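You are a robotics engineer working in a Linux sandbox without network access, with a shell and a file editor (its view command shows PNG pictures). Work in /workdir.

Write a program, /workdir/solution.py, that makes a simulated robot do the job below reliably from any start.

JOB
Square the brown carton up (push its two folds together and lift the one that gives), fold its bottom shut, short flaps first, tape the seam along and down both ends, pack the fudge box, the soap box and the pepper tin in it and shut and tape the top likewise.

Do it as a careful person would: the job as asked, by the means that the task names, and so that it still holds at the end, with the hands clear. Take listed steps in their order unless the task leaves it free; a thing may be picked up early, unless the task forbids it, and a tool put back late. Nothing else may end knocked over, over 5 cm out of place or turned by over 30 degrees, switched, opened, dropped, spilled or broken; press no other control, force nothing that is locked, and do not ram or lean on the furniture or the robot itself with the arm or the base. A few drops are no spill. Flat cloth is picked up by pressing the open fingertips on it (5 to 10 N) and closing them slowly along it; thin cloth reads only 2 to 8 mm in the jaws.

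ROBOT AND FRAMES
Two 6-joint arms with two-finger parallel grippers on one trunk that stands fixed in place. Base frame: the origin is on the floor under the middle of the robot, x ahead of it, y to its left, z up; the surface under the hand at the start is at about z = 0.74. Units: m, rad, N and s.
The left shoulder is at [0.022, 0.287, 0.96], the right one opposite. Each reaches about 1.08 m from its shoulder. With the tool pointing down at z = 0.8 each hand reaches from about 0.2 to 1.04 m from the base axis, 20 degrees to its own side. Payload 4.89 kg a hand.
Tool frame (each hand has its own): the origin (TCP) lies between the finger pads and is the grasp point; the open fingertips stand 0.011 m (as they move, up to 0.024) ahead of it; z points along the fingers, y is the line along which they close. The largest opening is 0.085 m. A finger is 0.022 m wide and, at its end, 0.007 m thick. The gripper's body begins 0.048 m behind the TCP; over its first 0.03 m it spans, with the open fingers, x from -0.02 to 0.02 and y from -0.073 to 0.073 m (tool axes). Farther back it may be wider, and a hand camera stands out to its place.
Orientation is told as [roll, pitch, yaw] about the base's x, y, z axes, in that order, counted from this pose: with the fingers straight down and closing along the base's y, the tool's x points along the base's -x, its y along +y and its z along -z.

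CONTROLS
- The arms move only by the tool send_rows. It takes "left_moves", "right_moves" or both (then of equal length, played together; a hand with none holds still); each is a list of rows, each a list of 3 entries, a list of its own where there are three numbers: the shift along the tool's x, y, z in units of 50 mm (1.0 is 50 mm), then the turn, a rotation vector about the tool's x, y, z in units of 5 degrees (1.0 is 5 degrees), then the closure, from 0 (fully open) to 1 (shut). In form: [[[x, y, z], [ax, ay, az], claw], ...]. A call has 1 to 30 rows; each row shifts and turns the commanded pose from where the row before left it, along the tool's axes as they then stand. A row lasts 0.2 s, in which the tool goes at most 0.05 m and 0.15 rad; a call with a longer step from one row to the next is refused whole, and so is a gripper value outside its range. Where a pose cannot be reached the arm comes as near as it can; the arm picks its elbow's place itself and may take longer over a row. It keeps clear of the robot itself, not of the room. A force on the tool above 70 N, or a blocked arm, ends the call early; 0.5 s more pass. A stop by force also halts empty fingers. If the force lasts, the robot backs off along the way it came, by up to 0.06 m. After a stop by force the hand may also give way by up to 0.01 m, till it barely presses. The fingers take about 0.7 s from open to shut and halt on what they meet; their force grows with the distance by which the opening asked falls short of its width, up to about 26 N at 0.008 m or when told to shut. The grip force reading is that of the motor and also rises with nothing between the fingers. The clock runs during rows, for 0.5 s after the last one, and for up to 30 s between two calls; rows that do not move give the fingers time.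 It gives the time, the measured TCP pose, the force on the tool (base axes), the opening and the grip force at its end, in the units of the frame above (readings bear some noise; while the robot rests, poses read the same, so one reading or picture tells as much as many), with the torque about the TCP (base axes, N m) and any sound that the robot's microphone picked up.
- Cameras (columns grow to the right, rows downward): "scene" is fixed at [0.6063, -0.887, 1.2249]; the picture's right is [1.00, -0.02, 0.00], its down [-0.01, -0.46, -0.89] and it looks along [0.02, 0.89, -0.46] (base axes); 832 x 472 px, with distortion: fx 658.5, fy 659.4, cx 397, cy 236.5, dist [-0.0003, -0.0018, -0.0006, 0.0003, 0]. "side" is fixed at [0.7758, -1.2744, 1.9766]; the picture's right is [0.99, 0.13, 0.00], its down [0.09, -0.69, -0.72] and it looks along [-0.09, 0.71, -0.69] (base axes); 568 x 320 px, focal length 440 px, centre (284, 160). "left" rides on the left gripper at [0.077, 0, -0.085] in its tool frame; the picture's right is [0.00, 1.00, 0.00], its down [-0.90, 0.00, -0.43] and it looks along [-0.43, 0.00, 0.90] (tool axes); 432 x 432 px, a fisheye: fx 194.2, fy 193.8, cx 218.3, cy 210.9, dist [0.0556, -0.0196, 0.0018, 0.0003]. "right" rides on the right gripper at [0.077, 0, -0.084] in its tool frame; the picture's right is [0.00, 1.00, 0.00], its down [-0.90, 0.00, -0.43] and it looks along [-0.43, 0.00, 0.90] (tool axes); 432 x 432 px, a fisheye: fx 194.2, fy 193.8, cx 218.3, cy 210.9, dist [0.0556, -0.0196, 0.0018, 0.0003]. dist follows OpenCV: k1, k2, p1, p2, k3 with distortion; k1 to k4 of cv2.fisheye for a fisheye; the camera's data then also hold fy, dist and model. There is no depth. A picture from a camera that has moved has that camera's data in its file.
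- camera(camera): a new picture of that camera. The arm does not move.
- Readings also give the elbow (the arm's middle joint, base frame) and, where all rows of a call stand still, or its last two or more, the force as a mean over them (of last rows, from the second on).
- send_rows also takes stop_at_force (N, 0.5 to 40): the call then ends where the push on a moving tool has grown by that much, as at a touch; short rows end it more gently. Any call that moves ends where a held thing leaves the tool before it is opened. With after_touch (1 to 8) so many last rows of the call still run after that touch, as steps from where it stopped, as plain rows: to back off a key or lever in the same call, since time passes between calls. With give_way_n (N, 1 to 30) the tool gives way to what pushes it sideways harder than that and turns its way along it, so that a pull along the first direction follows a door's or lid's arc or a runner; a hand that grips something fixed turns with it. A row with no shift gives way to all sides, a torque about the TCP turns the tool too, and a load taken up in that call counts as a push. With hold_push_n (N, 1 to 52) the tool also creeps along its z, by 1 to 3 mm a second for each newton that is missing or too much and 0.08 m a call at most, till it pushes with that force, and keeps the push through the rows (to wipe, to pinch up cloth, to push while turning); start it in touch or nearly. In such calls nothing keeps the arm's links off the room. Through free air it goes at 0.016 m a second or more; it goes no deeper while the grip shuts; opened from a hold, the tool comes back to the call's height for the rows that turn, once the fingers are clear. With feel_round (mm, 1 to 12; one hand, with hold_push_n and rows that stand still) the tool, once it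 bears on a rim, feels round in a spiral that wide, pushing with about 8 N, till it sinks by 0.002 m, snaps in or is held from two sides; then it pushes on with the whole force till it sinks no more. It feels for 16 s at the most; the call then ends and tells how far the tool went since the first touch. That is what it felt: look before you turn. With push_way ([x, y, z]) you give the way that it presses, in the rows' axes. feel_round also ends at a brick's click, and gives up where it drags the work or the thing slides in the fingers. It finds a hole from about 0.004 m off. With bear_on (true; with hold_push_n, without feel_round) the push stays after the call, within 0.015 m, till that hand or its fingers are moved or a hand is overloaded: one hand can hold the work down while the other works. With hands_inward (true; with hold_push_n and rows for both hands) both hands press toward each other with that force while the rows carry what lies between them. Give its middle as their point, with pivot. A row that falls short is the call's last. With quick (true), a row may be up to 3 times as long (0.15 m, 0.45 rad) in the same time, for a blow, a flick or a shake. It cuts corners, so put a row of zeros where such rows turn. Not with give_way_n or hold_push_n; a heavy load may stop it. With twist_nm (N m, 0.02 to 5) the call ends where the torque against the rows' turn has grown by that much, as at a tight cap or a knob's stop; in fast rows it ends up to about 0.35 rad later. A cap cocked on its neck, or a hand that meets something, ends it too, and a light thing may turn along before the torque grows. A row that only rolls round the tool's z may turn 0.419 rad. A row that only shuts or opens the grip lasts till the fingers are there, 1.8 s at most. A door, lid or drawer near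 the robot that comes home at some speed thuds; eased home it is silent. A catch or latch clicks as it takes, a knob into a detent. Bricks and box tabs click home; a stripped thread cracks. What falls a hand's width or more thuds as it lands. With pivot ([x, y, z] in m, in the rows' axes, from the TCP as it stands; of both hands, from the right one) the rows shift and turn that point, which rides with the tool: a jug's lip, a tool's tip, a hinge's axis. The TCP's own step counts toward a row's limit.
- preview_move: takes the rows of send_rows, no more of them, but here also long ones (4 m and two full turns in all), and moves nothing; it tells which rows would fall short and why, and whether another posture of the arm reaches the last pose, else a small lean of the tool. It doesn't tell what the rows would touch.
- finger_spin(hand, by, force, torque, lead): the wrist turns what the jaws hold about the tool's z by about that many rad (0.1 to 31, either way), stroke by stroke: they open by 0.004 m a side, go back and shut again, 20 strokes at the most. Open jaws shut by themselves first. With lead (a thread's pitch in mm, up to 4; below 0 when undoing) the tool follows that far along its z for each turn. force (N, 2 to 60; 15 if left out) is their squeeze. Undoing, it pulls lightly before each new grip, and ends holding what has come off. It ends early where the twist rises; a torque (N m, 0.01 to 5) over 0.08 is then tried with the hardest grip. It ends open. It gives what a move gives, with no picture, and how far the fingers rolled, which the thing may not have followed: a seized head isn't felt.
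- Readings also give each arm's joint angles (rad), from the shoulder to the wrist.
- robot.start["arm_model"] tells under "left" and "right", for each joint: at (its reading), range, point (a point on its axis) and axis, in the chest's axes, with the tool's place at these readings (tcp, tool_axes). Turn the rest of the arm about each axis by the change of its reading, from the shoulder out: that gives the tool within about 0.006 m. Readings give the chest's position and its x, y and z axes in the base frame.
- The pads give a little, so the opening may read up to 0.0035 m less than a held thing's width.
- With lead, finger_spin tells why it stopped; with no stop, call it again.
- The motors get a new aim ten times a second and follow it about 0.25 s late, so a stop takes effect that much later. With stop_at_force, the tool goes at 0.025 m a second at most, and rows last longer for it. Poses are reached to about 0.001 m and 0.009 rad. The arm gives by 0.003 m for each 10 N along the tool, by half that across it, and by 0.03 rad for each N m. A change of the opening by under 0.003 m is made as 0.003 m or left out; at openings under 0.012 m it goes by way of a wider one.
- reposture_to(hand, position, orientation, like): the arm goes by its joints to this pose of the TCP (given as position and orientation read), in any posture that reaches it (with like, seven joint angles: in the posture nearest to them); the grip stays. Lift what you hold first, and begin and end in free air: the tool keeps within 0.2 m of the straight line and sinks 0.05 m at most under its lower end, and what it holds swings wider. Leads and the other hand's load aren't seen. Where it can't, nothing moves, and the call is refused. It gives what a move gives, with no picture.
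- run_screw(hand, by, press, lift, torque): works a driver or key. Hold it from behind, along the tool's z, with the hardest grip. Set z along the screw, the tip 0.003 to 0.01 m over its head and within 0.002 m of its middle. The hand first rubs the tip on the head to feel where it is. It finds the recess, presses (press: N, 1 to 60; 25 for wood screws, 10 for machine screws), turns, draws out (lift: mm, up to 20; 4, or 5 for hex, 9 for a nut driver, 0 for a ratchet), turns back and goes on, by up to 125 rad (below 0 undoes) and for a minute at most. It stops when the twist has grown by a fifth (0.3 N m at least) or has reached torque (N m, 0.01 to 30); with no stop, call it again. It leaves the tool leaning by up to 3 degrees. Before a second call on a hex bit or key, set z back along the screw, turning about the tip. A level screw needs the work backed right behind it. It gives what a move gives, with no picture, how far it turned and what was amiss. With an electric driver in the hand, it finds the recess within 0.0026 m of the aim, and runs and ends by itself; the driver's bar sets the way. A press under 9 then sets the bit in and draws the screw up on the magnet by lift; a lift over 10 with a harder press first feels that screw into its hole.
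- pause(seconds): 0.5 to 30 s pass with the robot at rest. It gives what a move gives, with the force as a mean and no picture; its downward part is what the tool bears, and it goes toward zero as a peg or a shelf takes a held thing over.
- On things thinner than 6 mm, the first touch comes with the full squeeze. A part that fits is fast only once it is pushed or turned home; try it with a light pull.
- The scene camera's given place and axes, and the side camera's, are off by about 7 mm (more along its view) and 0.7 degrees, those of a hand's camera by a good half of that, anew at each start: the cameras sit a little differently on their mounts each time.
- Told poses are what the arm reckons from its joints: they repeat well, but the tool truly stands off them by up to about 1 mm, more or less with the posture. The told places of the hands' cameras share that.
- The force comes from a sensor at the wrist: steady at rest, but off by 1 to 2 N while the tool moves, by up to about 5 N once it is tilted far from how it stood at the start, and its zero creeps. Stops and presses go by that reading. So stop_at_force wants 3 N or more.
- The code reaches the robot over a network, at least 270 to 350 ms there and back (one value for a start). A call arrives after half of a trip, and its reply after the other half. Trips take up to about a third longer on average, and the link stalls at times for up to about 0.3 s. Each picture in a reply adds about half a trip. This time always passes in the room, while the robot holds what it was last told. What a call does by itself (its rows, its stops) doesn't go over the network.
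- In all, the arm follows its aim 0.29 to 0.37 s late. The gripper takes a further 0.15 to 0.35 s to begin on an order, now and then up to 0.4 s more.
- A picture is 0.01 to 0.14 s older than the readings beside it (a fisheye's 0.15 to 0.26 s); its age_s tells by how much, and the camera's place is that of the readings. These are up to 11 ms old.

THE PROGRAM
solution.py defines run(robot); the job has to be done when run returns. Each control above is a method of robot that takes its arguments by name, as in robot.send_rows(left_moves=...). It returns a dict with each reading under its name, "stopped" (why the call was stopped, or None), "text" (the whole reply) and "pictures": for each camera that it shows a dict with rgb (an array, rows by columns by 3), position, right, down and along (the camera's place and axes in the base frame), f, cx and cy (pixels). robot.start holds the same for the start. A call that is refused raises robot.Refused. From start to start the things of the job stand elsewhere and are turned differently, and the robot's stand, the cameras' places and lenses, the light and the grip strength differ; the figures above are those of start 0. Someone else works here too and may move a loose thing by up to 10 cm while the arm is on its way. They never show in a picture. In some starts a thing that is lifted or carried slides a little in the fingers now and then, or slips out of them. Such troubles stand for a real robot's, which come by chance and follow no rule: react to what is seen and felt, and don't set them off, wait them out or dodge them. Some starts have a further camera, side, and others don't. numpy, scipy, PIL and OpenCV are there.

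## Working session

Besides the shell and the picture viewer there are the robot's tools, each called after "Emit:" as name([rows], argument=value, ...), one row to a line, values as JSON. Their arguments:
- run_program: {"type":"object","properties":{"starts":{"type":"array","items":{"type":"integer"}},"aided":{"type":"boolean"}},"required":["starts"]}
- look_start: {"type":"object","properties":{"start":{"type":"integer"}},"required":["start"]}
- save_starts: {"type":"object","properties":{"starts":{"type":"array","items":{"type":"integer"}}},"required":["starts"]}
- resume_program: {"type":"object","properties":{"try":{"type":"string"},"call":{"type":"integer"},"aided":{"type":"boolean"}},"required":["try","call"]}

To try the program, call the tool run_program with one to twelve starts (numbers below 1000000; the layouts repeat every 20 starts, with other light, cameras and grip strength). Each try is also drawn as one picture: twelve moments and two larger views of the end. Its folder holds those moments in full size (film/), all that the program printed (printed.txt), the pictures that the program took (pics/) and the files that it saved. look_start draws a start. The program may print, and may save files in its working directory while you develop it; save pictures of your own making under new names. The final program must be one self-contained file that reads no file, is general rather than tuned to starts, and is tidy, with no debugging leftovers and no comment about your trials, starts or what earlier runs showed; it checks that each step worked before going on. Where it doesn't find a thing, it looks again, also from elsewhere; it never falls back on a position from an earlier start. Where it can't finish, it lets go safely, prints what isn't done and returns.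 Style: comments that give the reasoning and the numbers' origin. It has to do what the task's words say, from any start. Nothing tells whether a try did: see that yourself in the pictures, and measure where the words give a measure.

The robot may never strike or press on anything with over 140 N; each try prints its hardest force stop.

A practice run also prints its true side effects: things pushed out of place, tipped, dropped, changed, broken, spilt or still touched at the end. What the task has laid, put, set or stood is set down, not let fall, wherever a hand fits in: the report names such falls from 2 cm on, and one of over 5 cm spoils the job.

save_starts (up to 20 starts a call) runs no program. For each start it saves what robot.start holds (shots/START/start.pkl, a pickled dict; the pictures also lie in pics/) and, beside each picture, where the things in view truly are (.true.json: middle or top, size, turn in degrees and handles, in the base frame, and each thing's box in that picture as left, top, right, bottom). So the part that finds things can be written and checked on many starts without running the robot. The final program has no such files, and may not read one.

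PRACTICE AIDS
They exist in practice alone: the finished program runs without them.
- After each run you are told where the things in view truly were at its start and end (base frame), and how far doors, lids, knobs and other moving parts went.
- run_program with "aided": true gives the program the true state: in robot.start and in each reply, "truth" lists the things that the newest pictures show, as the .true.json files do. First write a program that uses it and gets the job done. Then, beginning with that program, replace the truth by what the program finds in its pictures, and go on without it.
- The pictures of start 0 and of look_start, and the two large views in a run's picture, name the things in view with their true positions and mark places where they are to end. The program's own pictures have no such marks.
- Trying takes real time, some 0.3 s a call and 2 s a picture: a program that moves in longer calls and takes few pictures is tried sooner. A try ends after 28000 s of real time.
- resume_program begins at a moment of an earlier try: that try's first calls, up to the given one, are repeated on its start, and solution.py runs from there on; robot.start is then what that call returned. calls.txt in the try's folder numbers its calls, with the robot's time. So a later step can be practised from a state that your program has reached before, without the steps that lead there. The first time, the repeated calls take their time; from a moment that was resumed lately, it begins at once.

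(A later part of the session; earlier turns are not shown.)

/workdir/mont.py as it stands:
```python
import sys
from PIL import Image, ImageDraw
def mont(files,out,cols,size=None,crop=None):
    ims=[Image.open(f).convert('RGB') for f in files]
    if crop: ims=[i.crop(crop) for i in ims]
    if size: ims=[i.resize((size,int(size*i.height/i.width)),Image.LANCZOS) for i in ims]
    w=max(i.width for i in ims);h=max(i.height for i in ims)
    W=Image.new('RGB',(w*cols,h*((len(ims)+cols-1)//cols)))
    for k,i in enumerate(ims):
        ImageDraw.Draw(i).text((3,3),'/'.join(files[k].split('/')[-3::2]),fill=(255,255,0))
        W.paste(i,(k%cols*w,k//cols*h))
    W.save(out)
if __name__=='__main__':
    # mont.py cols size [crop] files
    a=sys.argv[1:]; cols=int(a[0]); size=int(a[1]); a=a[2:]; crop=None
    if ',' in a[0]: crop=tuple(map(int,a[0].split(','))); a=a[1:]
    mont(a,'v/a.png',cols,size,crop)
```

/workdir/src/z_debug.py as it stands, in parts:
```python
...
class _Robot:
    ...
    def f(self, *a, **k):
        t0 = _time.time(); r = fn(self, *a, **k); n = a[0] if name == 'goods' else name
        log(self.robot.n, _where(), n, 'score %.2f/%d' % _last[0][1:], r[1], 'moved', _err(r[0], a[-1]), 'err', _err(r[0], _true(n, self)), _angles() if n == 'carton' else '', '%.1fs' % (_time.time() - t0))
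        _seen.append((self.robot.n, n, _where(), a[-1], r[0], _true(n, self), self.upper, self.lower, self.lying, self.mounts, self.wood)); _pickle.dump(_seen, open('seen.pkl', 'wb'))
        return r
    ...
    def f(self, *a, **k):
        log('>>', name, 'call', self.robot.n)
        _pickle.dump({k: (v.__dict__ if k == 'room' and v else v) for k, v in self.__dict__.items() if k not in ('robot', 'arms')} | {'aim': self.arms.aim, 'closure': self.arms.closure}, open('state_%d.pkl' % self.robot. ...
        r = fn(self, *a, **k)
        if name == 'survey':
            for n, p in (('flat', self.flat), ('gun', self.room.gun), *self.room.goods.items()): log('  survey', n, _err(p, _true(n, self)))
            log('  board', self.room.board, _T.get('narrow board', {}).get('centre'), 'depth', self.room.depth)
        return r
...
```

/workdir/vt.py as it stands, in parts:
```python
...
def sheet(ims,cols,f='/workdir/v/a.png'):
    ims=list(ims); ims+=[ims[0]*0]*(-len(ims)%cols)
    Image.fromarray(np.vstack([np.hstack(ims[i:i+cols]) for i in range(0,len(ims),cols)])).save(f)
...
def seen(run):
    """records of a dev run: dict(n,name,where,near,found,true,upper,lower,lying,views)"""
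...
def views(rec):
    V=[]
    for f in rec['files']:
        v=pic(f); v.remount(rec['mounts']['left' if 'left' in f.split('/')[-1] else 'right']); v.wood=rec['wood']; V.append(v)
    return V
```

```bash
cd /workdir && cut -c1-210 runs/023_start13/log.txt; echo; cut -c1-210 runs/023_start0/log.txt
```

```text
   0 >> survey call 0
  18 mount [ 2.6  2.8  1.4 -5.5  2.3  4.9] (83, 102)
  18 mount [ 4.7  1.5  1.8 -6.8 -1.1  0.4] (174, 220)
  18   survey flat [-0.7 -1.4  0.3]
  18   survey gun [-1.7  1.1 -0.4]
  18   survey pepper tin [ 0.9 -2.2 45. ]
  18   survey soap box [ 0.9 -0.4 -0.2]
  18   survey fudge box [ 1.1  0.1 -0.1]
  18   board [0.463 0.174 2.392] [0.463, 0.18, 0.744] depth 0.4450000000000002
  18 >> square_up call 12
  28 16 home_in:1114<slide_flat:1177<square_up:1196<f:1520 flat score 0.45/157 True moved [-1.2  1.5 -0.6] err [-1.9  0.1 -0.2]  1.0s
  33 20 home_in:1114<square_up:1197<f:1520 flat score 0.55/72 True moved [-0.3  0.4  0.1] err [-2.2  0.4 -0.2]  0.0s
  41   ! 24 square_up:1202<f:1520 ['touch']
  88 40 home_in:1114<watch_carton:1139<square_up:1224<f:1520 carton score 0.65/116 True moved [-9.4 -1.   0.1] err [-0.9 -1.  -0.1] Bw88 lw92 rw92 0.5s
  88 >> turn_over call 40
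  93 44 home_in:1114<approach_carton:1143<carry:1253<turn_over:1236<f:1520 carton score 0.60/30 True moved [ 1.2 -0.3  1.3] err [ 0.3 -1.3  1.2] Bw88 lw92 rw92 0.4s
 116   ! 52 carry:1272<turn_over:1236<f:1520 ['touch']
 128 58 home_in:1114<watch_carton:1139<let_go_of_carton:1248<turn_over:1238<f: carton score 0.68/146 True moved [-0.3  0.2 -0.8] err [-0.3  0.4 -0.9] Bw90 lw90 rw90 0.5s
 128 >> fold_short_flaps call 58
 134 62 home_in:1114<approach_carton:1143<fold_short_flaps:1295<f:1520 carton score 0.56/53 True moved [-1.1 -0.3  0.8] err [-1.4  0.2 -0.1] Bw90 lw90 rw90 0.5s
 166 72 home_in:1114<watch_carton:1139<fold_short_flaps:1303<f:1520 carton score 0.63/151 True moved [-4.1  0.2 -0.2] err [-0.6  0.4 -0.4] Bw90 lbf89 lw90 rbf94 rw90 0.5s
 166 >> fold_long_flaps call 72
 172 76 home_in:1114<approach_carton:1143<fold_long_flaps:1308<f:1520 carton score 0.59/69 True moved [-1.4  0.3  0.6] err [-2.   0.7  0.2] Bw90 lbf89 lw90 rbf94 rw90 0.5s
 200 86 home_in:1114<watch_carton:1139<fold_long_flaps:1316<f:1520 carton score 0.62/148 True moved [ 1.8 -0.5  0.2] err [ 0.  -1.4  0.3] Bbf51 Bw91 fbf52 lbf89 lw89 rbf94 rw89 0.6s
 200 >> tape call 86
 205 89 home_in:1114<approach_carton:1143<tape:1358<f:1520 carton score 0.62/60 True moved [ 0.1 -0.2 -0.4] err [ 0.1 -1.6 -0.1] Bbf51 Bw91 fbf52 lbf89 lw89 rbf94 rw89 0.2s
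 220 >> take_gun call 100
 229 103 home_in:1114<take_gun:1322<f:1520<tape:1365<f:1520 gun score 0.68/58 True moved [ 1.7 -0.6  0.1] err [-0.1  0.5 -0.2]  0.3s
 259    roll 115 122 -12 a0 n-10 at [142.   0.  -6.] F [ 0.8 -0.2 -0.1] off [13.  1.] FL [ 0.  0. 18.] 0
 260    roll 116 122 -12 a0 n-10 at [139.   0.  -6.] F [ 0.2  0.1 -0.3] off [10.  1.] FL [ 0.  1. 19.] 0
 261    roll 117 122 -12 a0 n-10 at [138.   0.  -6.] F [ 1.3  0.2 -0.2] off [7. 1.] FL [ 0.  0. 18.] 0
 262    roll 118 122 -12 a0 n-10 at [137.   0.  -7.] F [ 2.7 -0.1  0.4] off [4. 1.] FL [ 0.  0. 18.] 0
 264    roll 119 122 -12 a0 n-10 at [136.   0.  -8.] F [4.4 0.2 0. ] off [2. 1.] FL [ 0.  0. 18.] 0
 265    roll 120 122 -12 a0 n-10 at [136.   1.  -8.] F [ 5.6  0.  -0.1] off [1.2 1. ] FL [-0.  0. 19.] 0
 267    roll 121 122 5 a0 n-10 at [136.   0.   9.] F [ 5.2 -0.3 -0.9] off [-0.  1.] FL [ 0.  0. 18.] 1
 269    roll 122 122 25 a0 n-10 at [136.   0.  29.] F [ 5.5 -0.6 -1. ] off [-1.  1.] FL [-0.  0. 18.] 1
 271    roll 123 122 45 a0 n-10 at [135.   0.  50.] F [ 5.9 -0.2  0.7] off [-1.6  1. ] FL [-0.  0. 19.] 1
 272    roll 124 122 50 a25 n-10 at [127.   0.  61.] F [ 0.  -0.3 -0.1] off [-1.6 -2. ] FL [ 0.  0. 18.] 1
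 273    roll 125 122 50 a45 n-10 at [127.   0.  62.] F [-0.1 -0.5 -0.3] off [-1.6 -4.3] FL [ 0.  0. 18.] 0
 274    roll 126 122 50 a65 n-10 at [126.   0.  62.] F [ 1.1 -0.2  1.5] off [-1.6 -4.8] FL [ 0.  0. 18.] 0
 276    roll 127 122 50 a90 n-10 at [126.  -0.  62.] F [ 3.9 -0.   4.2] off [-1.6 -5. ] FL [-0.  0. 18.] 0
 277    roll 128 110 50 a90 n-10 at [110.   0.  64.] F [1.  0.2 9. ] off [-1.6 -4.8] FL [ 1.  0. 17.] 0
 279    roll 129 95 50 a90 n-10 at [94. -0. 64.] F [1.1 0.1 8.4] off [-1.6 -4.7] FL [ 1. -0. 18.] 1
 281    roll 130 78 50 a90 n-10 at [78.  0. 64.] F [ 0.9 -0.5  8. ] off [-1.6 -4.7] FL [ 0.  0. 18.] 1
 283    roll 131 60 50 a90 n-10 at [59. -0. 64.] F [1. 0. 8.] off [-1.6 -4.7] FL [ 1. -0. 18.] 1
 283   ! 132 lift_off:1167<tape:1376<f:1520 ['stopped in row 4 (left hand): the held thing left the tool; the commanded pose is now the measured one']
 291    roll 135 40 50 a90 n-10 at [39. -0. 64.] F [ 0.1 -0.2  0.2] off [-1.6 -6.6] FL [ 0. -0.  0.] 0
 294    roll 136 15 50 a90 n-10 at [13. -0. 64.] F [ 0.7 -0.5  6.5] off [-1.6 -6.9] FL [0. 0. 0.] 1
 296    roll 137 -10 50 a90 n-3 at [-13.   0.  64.] F [0.8 0.  4.5] off [-1.6 -7.6] FL [-0.  0.  0.] 1
 300    roll 138 -35 50 a90 n8 at [-38.  -1.  64.] F [0.5 0.  5.2] off [-1.6 -8. ] FL [ 0.  0. -0.] 1
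 304    roll 139 -60 50 a90 n21 at [-65.  -1.  65.] F [ 0.2 -0.8  4.1] off [-1.6 -8.7] FL [ 0. -0.  0.] 2
 308    roll 140 -85 50 a90 n35 at [-92.  -1.  65.] F [ 0.4 -0.8  5.4] off [-1.6 -9.5] FL [-0.  0.  0.] 1
 312    roll 141 -105 50 a90 n48 at [-111.   -1.   64.] F [ 0.2 -0.7  6.6] off [ -1.6 -10.2] FL [-0.  0.  0.] 1
 325    roll 149 -122 50 a90 n58 at [-130.   -1.   59.] F [ 0.1 -0.3 -0.8] off [ -1.6 -13.2] FL [-2.  0. 18.] 0
 326    roll 150 -122 50 a115 n58 at [-134.   -1.   57.] F [ 0.1 -1.5 -0.9] off [  1.4 -13.2] FL [-2.  0. 18.] 0
 327    roll 151 -122 50 a135 n58 at [-133.   -0.   56.] F [ 0.3 -1.4 -0.6] off [  2.6 -13.2] FL [-2.  0. 18.] 0
 328    roll 152 -122 50 a160 n58 at [-134.   -0.   53.] F [-0.1 -1.2 -0.6] off [  4.  -13.2] FL [-2. -0. 18.] 0
 330    roll 153 -122 50 a180 n58 at [-133.   -1.   49.] F [-2.6 -0.8 -0.2] off [  5.3 -13.2] FL [-2. -0. 18.] 0
 331    roll 154 -122 35 a180 n58 at [-133.   -1.   33.] F [-5.6 -0.8  0.6] off [  5.8 -13.2] FL [-2. -1. 18.] 1
 333    roll 155 -122 20 a180 n58 at [-133.   -1.   17.] F [-5.5 -0.7  0.2] off [  6.3 -13.2] FL [-2. -0. 18.] 0
 335    roll 156 -122 3 a180 n58 at [-133.   -0.    1.] F [-5.8  0.1  0.1] off [  6.7 -13.2] FL [-1. -0. 18.] 1
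 336    roll 157 -122 -12 a180 n58 at [-132.   -1.  -14.] F [-6.4 -0.9  0.5] off [  6.7 -13.2] FL [-2. -0. 18.] 0
 339    roll 158 -122 -12 a180 n50 at [-132.   -0.  -15.] F [-5.6 -0.6 -1.1] off [  7.4 -13.2] FL [-1. -0. 18.] 0
 340    roll 159 -122 -12 a180 n46 at [-132.   -0.  -15.] F [-5.8 -0.8 -1. ] off [  7.8 -13.2] FL [-2.  0. 18.] 0
 340   ! 160 roll:1349<tape:1387<f:1520 ['heard: snap']
 342    roll 160 -122 -12 a180 n42 at [-132.   -0.  -13.] F [-11.2  -1.    3.5] off [  4.8 -13.2] FL [ 2.  0. 17.] 0
 344   ! 162 lift_off:1167<tape:1390<f:1520 ['stopped in row 4 (left hand): the held thing left the tool; the commanded pose is now the measured one']
 355 >> put_gun_back call 165
 368   ! 169 put_gun_back:1338<f:1520<tape:1393<f:1520 ['touch']
 386 177 home_in:1114<watch_carton:1139<tape:1395<f:1520 carton score 0.67/82 True moved [ 3.6 -0.8  1.3] err [ 0.2 -0.7 -0.1] Bbf90 Bw91 fbf90 lbf91 lw89 rbf93 rw89 0.3s
 386 >> turn_over call 177
 386 >> move_carton call 177
 395 181 home_in:1114<approach_carton:1143<carry:1253<move_carton:1241<f:1520<t carton score 0.49/27 True moved [-1.7  1.9 -0.8] err [-1.5  1.2 -0.9] Bbf90 Bw91 fbf90 lbf91 lw89 rbf93 rw89 0.3s
 409   ! 188 carry:1272<move_carton:1241<f:1520<turn_over:1235<f:1520 ['touch']
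 419 194 home_in:1114<watch_carton:1139<let_go_of_carton:1248<move_carton:1242< carton score 0.66/91 True moved [ 0.4 -2.1  0.3] err [-0.4 -1.  -0.6] Bbf90 Bw91 fbf90 lbf90 lw89 rbf93 rw89 0.4s
 424 198 home_in:1114<approach_carton:1143<carry:1253<turn_over:1236<f:1520 carton score 0.50/33 True moved [ 1.4 -2.1 -1.6] err [ 1.  -3.1 -2.1] Bbf90 Bw91 fbf90 lbf90 lw89 rbf93 rw89 0.3s
 445   ! 205 carry:1272<turn_over:1236<f:1520 ['touch']
 456 211 home_in:1114<watch_carton:1139<let_go_of_carton:1248<turn_over:1238<f: carton score 0.66/95 True moved [-1.2  0.6 -0.4] err [-2.6 -0.8 -0.2] Bbf90 Bw91 fbf90 lbf90 lw89 rbf92 rw89 0.4s
 456 >> turn_over call 211
 462 215 home_in:1114<approach_carton:1143<carry:1253<turn_over:1236<f:1520 carton score 0.58/28 True moved [3.  0.9 0.5] err [0.3 0.  0.3] Bbf90 Bw91 fbf90 lbf90 lw89 rbf92 rw89 0.4s
 484   ! 223 carry:1272<turn_over:1236<f:1520 ['touch']
 496 229 home_in:1114<watch_carton:1139<let_go_of_carton:1248<turn_over:1238<f: carton score 0.61/141 True moved [-1.3 -2.   0.2] err [-2.4 -1.7  0.4] Bbf90 Bw91 fbf90 lbf90 lw89 rbf90 rw89 0.4s
 496 >> pack call 229
 502 233 home_in:1114<pack:1412<f:1520 fudge box score 0.64/36 True moved [-0.2  0.9 -0.1] err [ 1.2 -0.8 -0.2]  0.3s
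 516 240 pack:1421<f:1520 carton score 0.62/70 True moved [ 7.6 -0.5 -0. ] err [ 5.2 -2.2  0.3] Bbf90 Bw91 fbf90 lbf90 lw89 rbf90 rw89 0.2s
 533   ! 247 pack:1426<f:1520 ['touch']
 541 >> pack call 251
 548 255 home_in:1114<pack:1412<f:1520 soap box score 0.69/31 True moved [0.2 0.1 0. ] err [ 0.7 -0.5 -0.1]  0.1s
 555 FAILED Trouble('the soap box is not in the jaws') Traceback (most recent call last):
  File "solution.py", line 1534, in run
    else: job.work()
          ~~~~~~~~^^
  File "solution.py", line 1448, in work
    self.pack(name)
    ~~~~~~~~~^^^^^^
  File "solution.py", line 1520, in f
    r = fn(self, *a, **k)
  File "solution.py", line 1418, in pack
    require(abs(arms.opening('left') - GOODS[name][1][1]) < 0.006, f'the {name} is not in the jaws')
    ~~~~~~~^^^^^^^^^^^^^^^^^^^^^^^^^^^^^^^^^^^^^^^^^^^^^^^^^^^^^^^^^^^^^^^^^^^^^^^^^^^^^^^^^^^^^^^^^
  File "solution.py", line 29, in require
    raise Trouble(complaint)
<run_path>.Trouble: the soap box is not in the jaws


   0 >> survey call 0
  20 mount [ 1.3  3.6  7.8 -7.1 -0.1  3.1] (164, 194)
  20 mount [ 0.3  0.9  3.8 -4.   2.8  0.7] (205, 258)
  20   survey flat [ 0.3  0.2 -0.2]
  20   survey gun [-0.6  0.4  0.6]
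  20   survey pepper tin [ 0.6  0.5 47.1]
  20   survey soap box [  6.5   7.2 -12. ]
  20   survey fudge box [-0.9  1.3  0.3]
  20   board [0.413 0.069 2.555] [0.415, 0.07, 0.744] depth 0.4550000000000002
  20 >> square_up call 12
  31 16 home_in:1114<slide_flat:1177<square_up:1196<f:1520 flat score 0.52/157 True moved [0.7 1.2 0.1] err [ 1.   1.4 -0.1]  0.0s
  56 30 home_in:1114<slide_flat:1177<square_up:1196<f:1520 flat score 0.54/157 True moved [ 3.  -7.3  0.3] err [-17.9  71.8  -5.6]  0.0s
  60 34 home_in:1114<square_up:1197<f:1520 flat score 0.55/82 True moved [ 1.3 -0.1 -0.1] err [2.6 2.3 0.4]  0.0s
  63   ! 36 square_up:1200<f:1520 ['touch']
  67 FAILED Trouble('a hand has come down on something') Traceback (most recent call last):
  File "solution.py", line 1534, in run
    else: job.work()
          ~~~~~~~~^^
  File "solution.py", line 1441, in work
    self.square_up()
    ~~~~~~~~~~~~~~^^
  File "solution.py", line 1520, in f
    r = fn(self, *a, **k)
  File "solution.py", line 1200, in square_up
    require(not arms.go(touch=6, step=0.005, **at_folds(flat, 0.012)), 'a hand has come down on something')
    ~~~~~~~^^^^^^^^^^^^^^^^^^^^^^^^^^^^^^^^^^^^^^^^^^^^^^^^^^^^^^^^^^^^^^^^^^^^^^^^^^^^^^^^^^^^^^^^^^^^^^^^
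  File "solution.py", line 29, in require
    raise Trouble(complaint)
<run_path>.Trouble: a hand has come down on something
```

View /workdir/runs/023_start13/film.png

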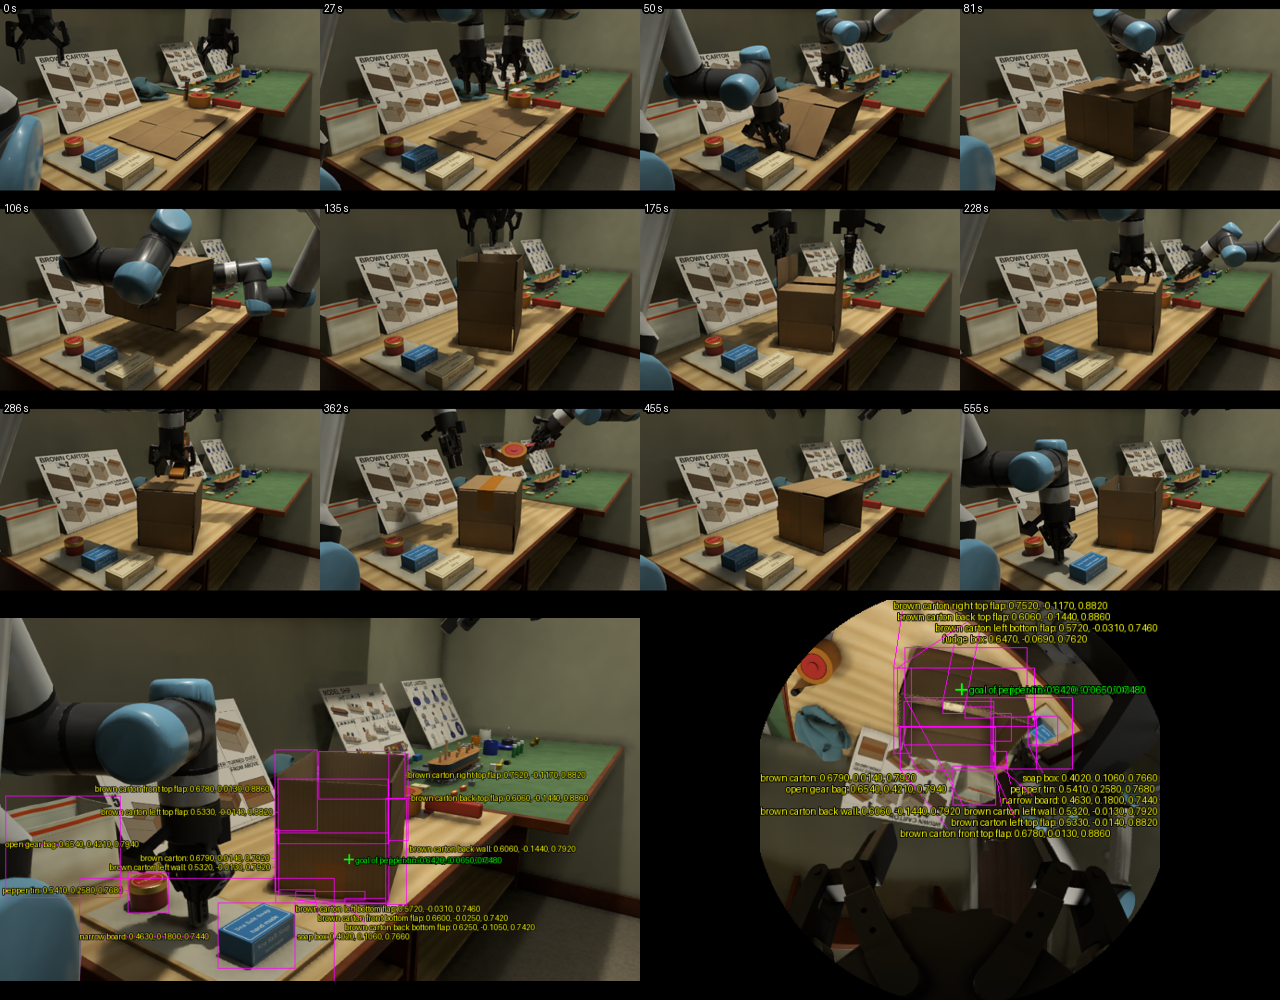

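View /workdir/runs/023_start0/film.png

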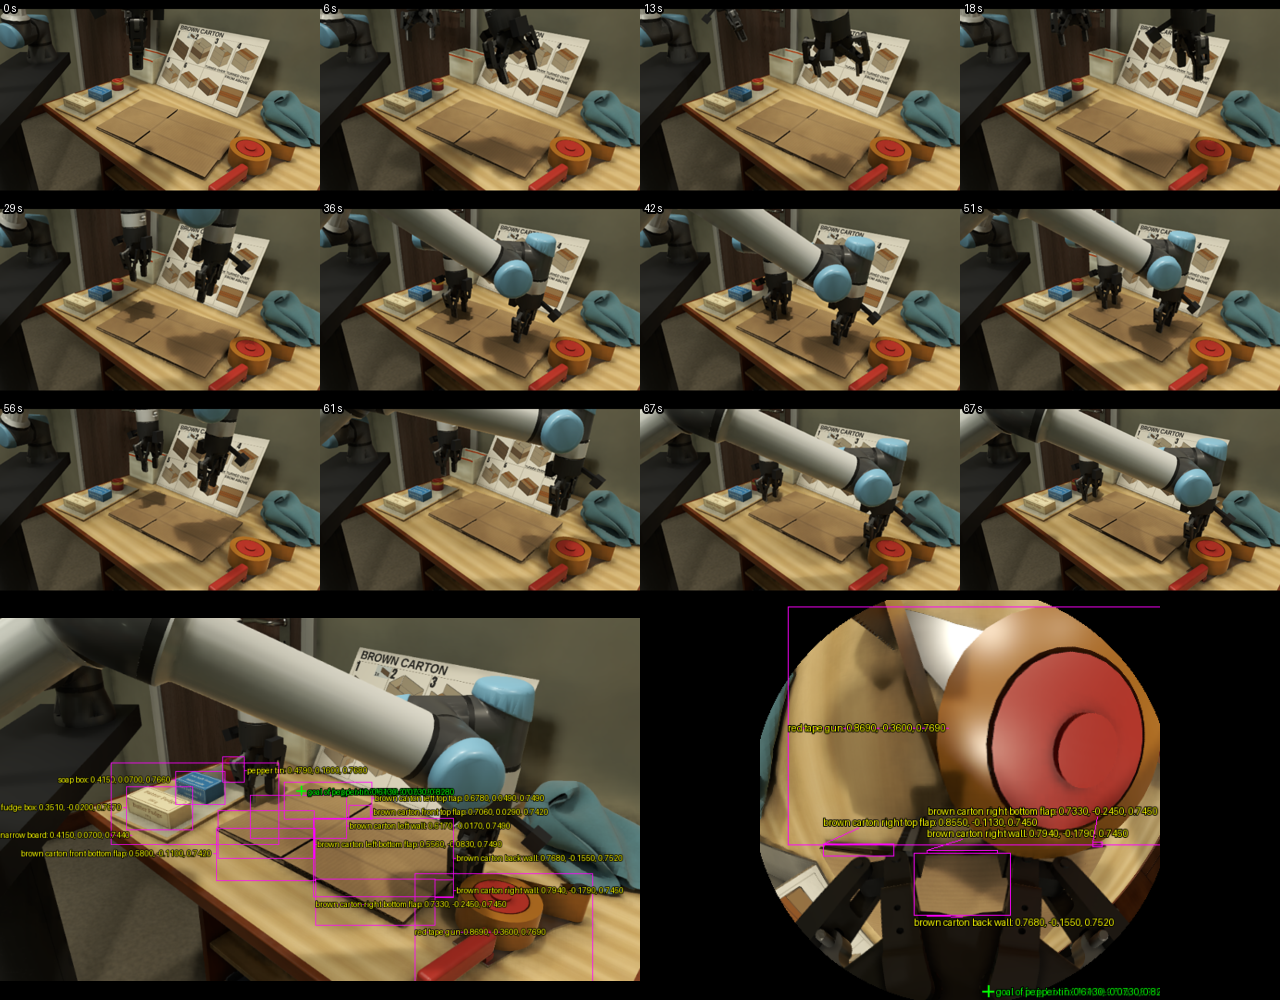

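```bash
cd /workdir && ls runs/023_start0 runs/023_start0/pics | head -60; tail -8 runs/023_start0/calls.txt | cut -c1-200; cat runs/023_start13/printed.txt | head
```

```text
runs/023_start0:
calls.txt
film
film.png
log.txt
pics
printed.txt
seen.pkl
solution.py
state_0.pkl
state_12.pkl

runs/023_start0/pics:
000_left.json
000_left.png
000_right.json
000_right.png
000_scene.json
000_scene.png
000_side.json
000_side.png
004_left.json
004_left.png
005_right.json
005_right.png
009_left.json
009_left.png
010_right.json
010_right.png
014_left.json
014_left.png
015_right.json
015_right.png
019_left.json
019_left.png
020_right.json
020_right.png
037_left.json
037_left.png
038_right.json
038_right.png
041_left.json
041_left.png
042_right.json
042_right.png
29 56.4 s camera
30 56.9 s camera
31 58.8 s send_rows
32 60.2 s pause
33 60.6 s camera
34 61.2 s camera
35 63.1 s send_rows
36 66.6 s send_rows
FAILED Trouble('the soap box is not in the jaws')
```

```bash
cd /workdir && ls runs/023_start13/film runs/023_start13/pics | grep -v json | tr '\n' ' '; python3 - <<'E'
from vt import *
R=seen('023_start13')
for i,r in enumerate(R): print(i,r['n'],r['name'],[f.split('/')[-1] for f in r['files']])
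E
```

```text
runs/023_start13/film: 00_0s.png 01_27s.png 02_50s.png 03_81s.png 04_106s.png 05_135s.png 06_175s.png 07_228s.png 08_286s.png 09_362s.png 10_455s.png 11_555s.png  runs/023_start13/pics: 000_left.png 000_right.png 000_scene.png 000_side.png 004_left.png 005_right.png 009_left.png 010_right.png 014_left.png 015_right.png 019_left.png 020_right.png 024_left.png 025_right.png 052_left.png 053_right.png 057_left.png 058_right.png 076_left.png 077_right.png 080_left.png 081_right.png 094_left.png 095_right.png 098_left.png 099_right.png 110_left.png 111_right.png 115_left.png 126_left.png 127_right.png 131_right.png 213_left.png 214_right.png 217_left.png 218_right.png 231_left.png 232_right.png 235_left.png 236_right.png 250_left.png 251_right.png 254_left.png 255_right.png 269_left.png 270_right.png 274_left.png 282_right.png 285_left.png 286_right.png 294_left.png 298_left.png 0 16 flat ['019_left.png', '020_right.png']
1 20 flat ['024_left.png', '025_right.png']
2 40 carton ['052_left.png', '053_right.png']
3 44 carton ['057_left.png', '058_right.png']
4 58 carton ['076_left.png', '077_right.png']
5 62 carton ['080_left.png', '081_right.png']
6 72 carton ['094_left.png', '095_right.png']
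7 76 carton ['098_left.png', '099_right.png']
8 86 carton ['110_left.png', '111_right.png']
9 89 carton ['115_left.png']
10 103 gun ['131_right.png']
11 177 carton ['213_left.png', '214_right.png']
12 181 carton ['217_left.png', '218_right.png']
13 194 carton ['231_left.png', '232_right.png']
14 198 carton ['235_left.png', '236_right.png']
15 211 carton ['250_left.png', '251_right.png']
16 215 carton ['254_left.png', '255_right.png']
17 229 carton ['269_left.png', '270_right.png']
18 233 fudge box ['274_left.png']
19 240 carton ['282_right.png']
20 255 soap box ['298_left.png']
```

```bash
cd /workdir && python3 - <<'E'
from vt import *
R=seen('023_start13')
ims=[]
for i in (11,13,15):
    for v in views(R[i]):
        im=np.array(v.picture['rgb'])[20:236,108:324]
        ims.append(cv2.resize(np.clip(im*1.4,0,255).astype(np.uint8),None,fx=2,fy=2,interpolation=cv2.INTER_CUBIC))
sheet(ims,3)
E
```

```text
(no output)
```

View /workdir/v/a.png

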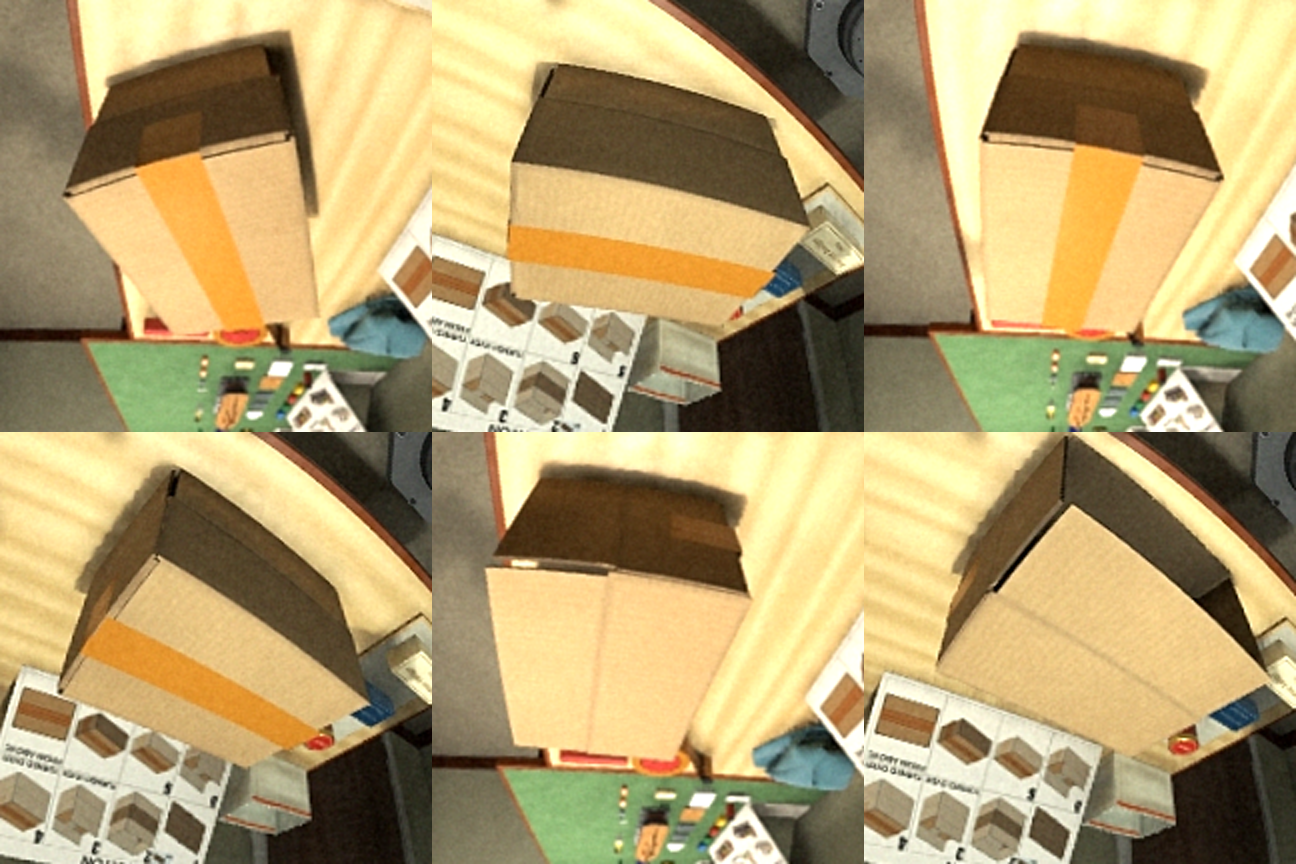

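```bash
cd /workdir && python3 mont.py 3 432 runs/023_start13/pics/{274_left,285_left,286_right,294_left,298_left,131_right}.png
```

```text
(no output)
```

View /workdir/v/a.png

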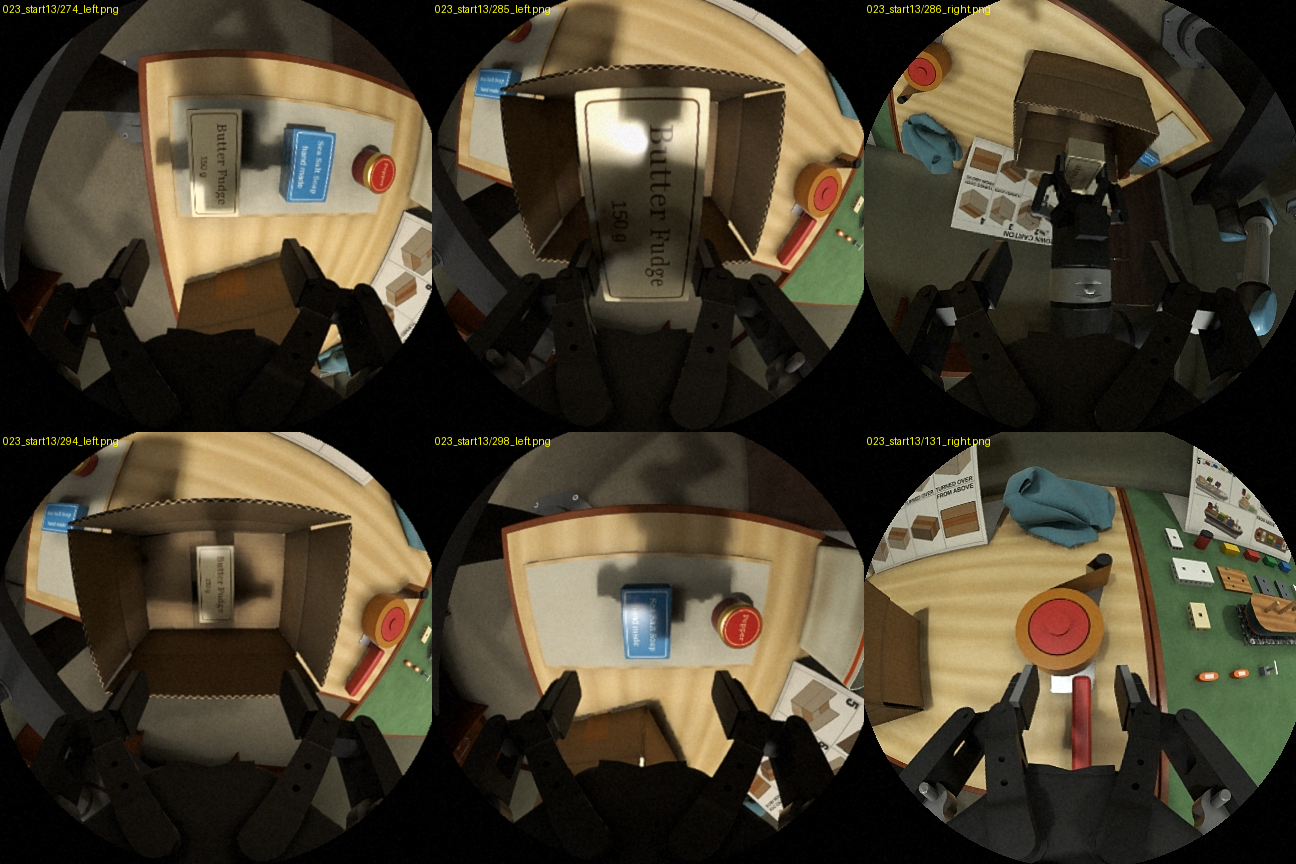

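```bash
cd /workdir && cat mock.py; grep -n "stopped\|heard" runs/023_start13/calls.txt | head -5; sed -n 120,136p runs/023_start13/calls.txt
```

```text
# dry run of the job's moves over the layouts: reach and clearances only
import sys,glob,pickle,time,inspect,numpy as np
for f in sorted(glob.glob('/workdir/src/[a-f]_*.py')): exec(compile(open(f).read(),f,'exec'),globals())
np.set_printoptions(precision=3,suppress=True,linewidth=200)
def require(c,m):
    if not c and ('room' in m or 'reach' in m): print('   REQUIRE',m,where())
    if not c and 'reach' in m: raise Trouble(m)
def where():
    st=[(f.function,f.lineno) for f in inspect.stack(0) if f.filename.endswith('f_job.py') and f.function not in('<lambda>','<genexpr>','work','shut_and_tape','go','sweep','sweep_flaps')]
    return '<'.join('%s:%d'%s for s in st[:3])
def fingers2(p,R,c):
    o=.0425*(1-c)+.004
    return np.array([np.r_[p+R@[0,s*(o+e),z],r] for s in(-1,1) for z,e,r in((.008,0,.009),(-.012,.003,.011),(-.032,.008,.013))])
class Robot:
    class Refused(Exception): pass
    def __init__(s,k):
        s.start=pickle.load(open(f'/workdir/shots/{k}/start.pkl','rb')); s.r=dict(s.start); s.t=0; s.rep={}; s.n=0
        a=Arms(s); s.P={h:a.pose(h) for h in HANDS}; s.c={h:0 for h in HANDS}; s.q={h:joints(h,s.P[h]) for h in HANDS}
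    def note(s,kind,v,lim):
        if v<lim:
            key=(s.w,kind,s.job.lower if s.job.carton is not None else None)
            if key not in s.rep or v<s.rep[key]: s.rep[key]=v
    def pause(s,seconds): s.t+=seconds+.35; s.n+=1; return s.r
    def send_rows(s,stop_at_force=None,**k):
        s.w=where(); j=s.job; s.n+=1; s.t+=.85
        for i in range(len(list(k.values())[0])):
            dt=.2
            for h in HANDS:
                if h+'_moves' not in k: continue
                d,w,c=k[h+'_moves'][i]; d=np.array(d)*.05; w=rad(np.array(w)*5)
                assert norm(d)<=.05 and norm(w)<=.15,(s.w,d,w)
                if stop_at_force: dt=max(dt,norm(d)/.025)
                p,R=s.P[h]; s.P[h]=(p+R@d,R@turn(w)); s.c[h]=c; q=joints(h,s.P[h])
                if q is None: s.note(h+' unreachable',-1,0)
                else:
                    s.note(h+' jump',.35-abs(q-s.q[h]).max(),0); s.q[h]=q
                    s.note(h+' joint',.1*min(q[2]-.2,(q-JOINT_MIN).min(),(JOINT_MAX-q).min()),.003)
            s.t+=dt
            B={h:balls(h,s.q[h]) for h in HANDS}; F={h:fingers2(*s.P[h],s.c[h]) for h in HANDS}
            if j.grip is not None: F['right']=np.vstack([F['right'],gun_balls(s.P['right'])])
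            s.note('arms',gap(B['left'],B['right']),.03); s.note('fingers-arm',min(gap(F['left'],B['right']),gap(B['left'],F['right']),gap(F['left'],F['right'])),.012)
            room=s.room
            for h in HANDS:
                if h+'_moves' not in k: continue
                g=room.gap_to_fixed(B[h])
                if g<.008: i=int(np.argmin([room.gap_to_fixed(b[None]) for b in B[h]])); s.note(h+' fixed ball %d'%i,g,.008); s.last=to_own(room.table,B[h][i,:3]).round(2)
                s.note(h+' loose',room.gap_to_loose(B[h],j.grip is None and 'gun' not in s.w),.0)
                if 'gun' not in s.w and 'pack' not in s.w: s.note(h+' fing loose',room.gap_to_loose(F[h],j.grip is None),.004)
                if j.carton is not None and any(t in s.w.split('<')[0] for t in('home_in','put_gun','pack','take_gun')):
                    hw=.136 if j.lying else HALF_WIDTH
                    body=np.vstack([B[h],F[h]])
                    if s.w.startswith('pack'):
                        T=j.top; bl=[([a*HALF_LENGTH-.002,-hw,0],[a*HALF_LENGTH+.002,hw,T]) for a in(-1,1)]+[([-HALF_LENGTH,a*(hw-.002)-.002,0],[HALF_LENGTH,a*(hw-.002)+.002,T]) for a in(-1,1)]
                        s.note(h+' walls',gap_to_blocks(body,j.carton,bl),.006)
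                    else: s.note(h+' carton',gap_to_blocks(body,j.carton,[([-HALF_LENGTH,-hw,0],[HALF_LENGTH,hw,j.top])]),.015)
        for h in HANDS:
            s.r[h+'_position']=s.P[h][0]; s.r[h+'_orientation']=Rotation.from_matrix(s.P[h][1]@np.diag([-1.,1,-1])).as_euler('xyz')
        return s.r
def fit(shape,views,place): return place,1,1
class Dry(Job):
    def look(s,hands=HANDS): s.robot.t+=.85+.5*len(hands); s.robot.n+=1+len(hands); return []
    def survey(s):
        l=s.l; s.robot.room=s.room=r=Room(l['table'],l['free']); r.gun=l['gun']; r.goods={n:l[n] for n in GOODS}; r.board=np.r_[l['soap box'][:2],l['fudge box'][2]]; s.flat=l['flat']
        for poses in r.surveying(): s.arms.travel(**poses)
    def find_flat(s,v,near): return near,True
    find_gun=find_carton=find_flat
    def find_goods(s,n,v,near,*a): return near,True
    def press(s,hands,force,zeros): s.arms.go(**{h:shifted(s.arms.aim[h],-.008*Z) for h in hands}); s.robot.t+=4
    def roll(s,steps,zero,offset):
        for st in steps: offset[:]=0; Job.roll(s,[st],zero,offset)
        return 9
    def check_grip(s): pass
    def check_skew(s): return 0
if __name__=='__main__':
    L=pickle.load(open('/workdir/v/layouts.pkl','rb'))
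    for k in map(int,sys.argv[1:] or range(20)):
        t0=time.time(); R=Robot(k); j=R.job=Dry(R); j.l=L[k]; n=[0]
        c0=j.carry
        def carry(*a): n[0]+=1; c0(*a)
        j.carry=carry
        try: j.work()
        except Trouble as e: print('   TROUBLE',e)
        print('^' if 0 else '',k,'%.0fs carries %d cpu %.0f'%(R.t,n[0],time.time()-t0))
        seen={}
        for (w,kind,lo),v in R.rep.items():
            key=(w.split(':')[0],kind,lo)
            if key not in seen or v<seen[key][1]: seen[key]=(w,v)
        for (_,kind,lo),(w,v) in seen.items(): print('    %s %s %s %.0f'%(w,{OPEN:'B',SHUT:'T',None:''}[lo],kind,v*1e3))
120 264.9 s send_rows
121 266.6 s send_rows
122 268.6 s send_rows
123 270.6 s send_rows
124 272.1 s send_rows
125 273.3 s send_rows
126 274.5 s send_rows
127 275.7 s send_rows
128 277.2 s send_rows
129 279.0 s send_rows
130 280.8 s send_rows
131 282.6 s send_rows
132 284.6 s send_rows
133 285.8 s send_rows
134 289.4 s send_rows
135 291.3 s send_rows
136 293.5 s send_rows
```

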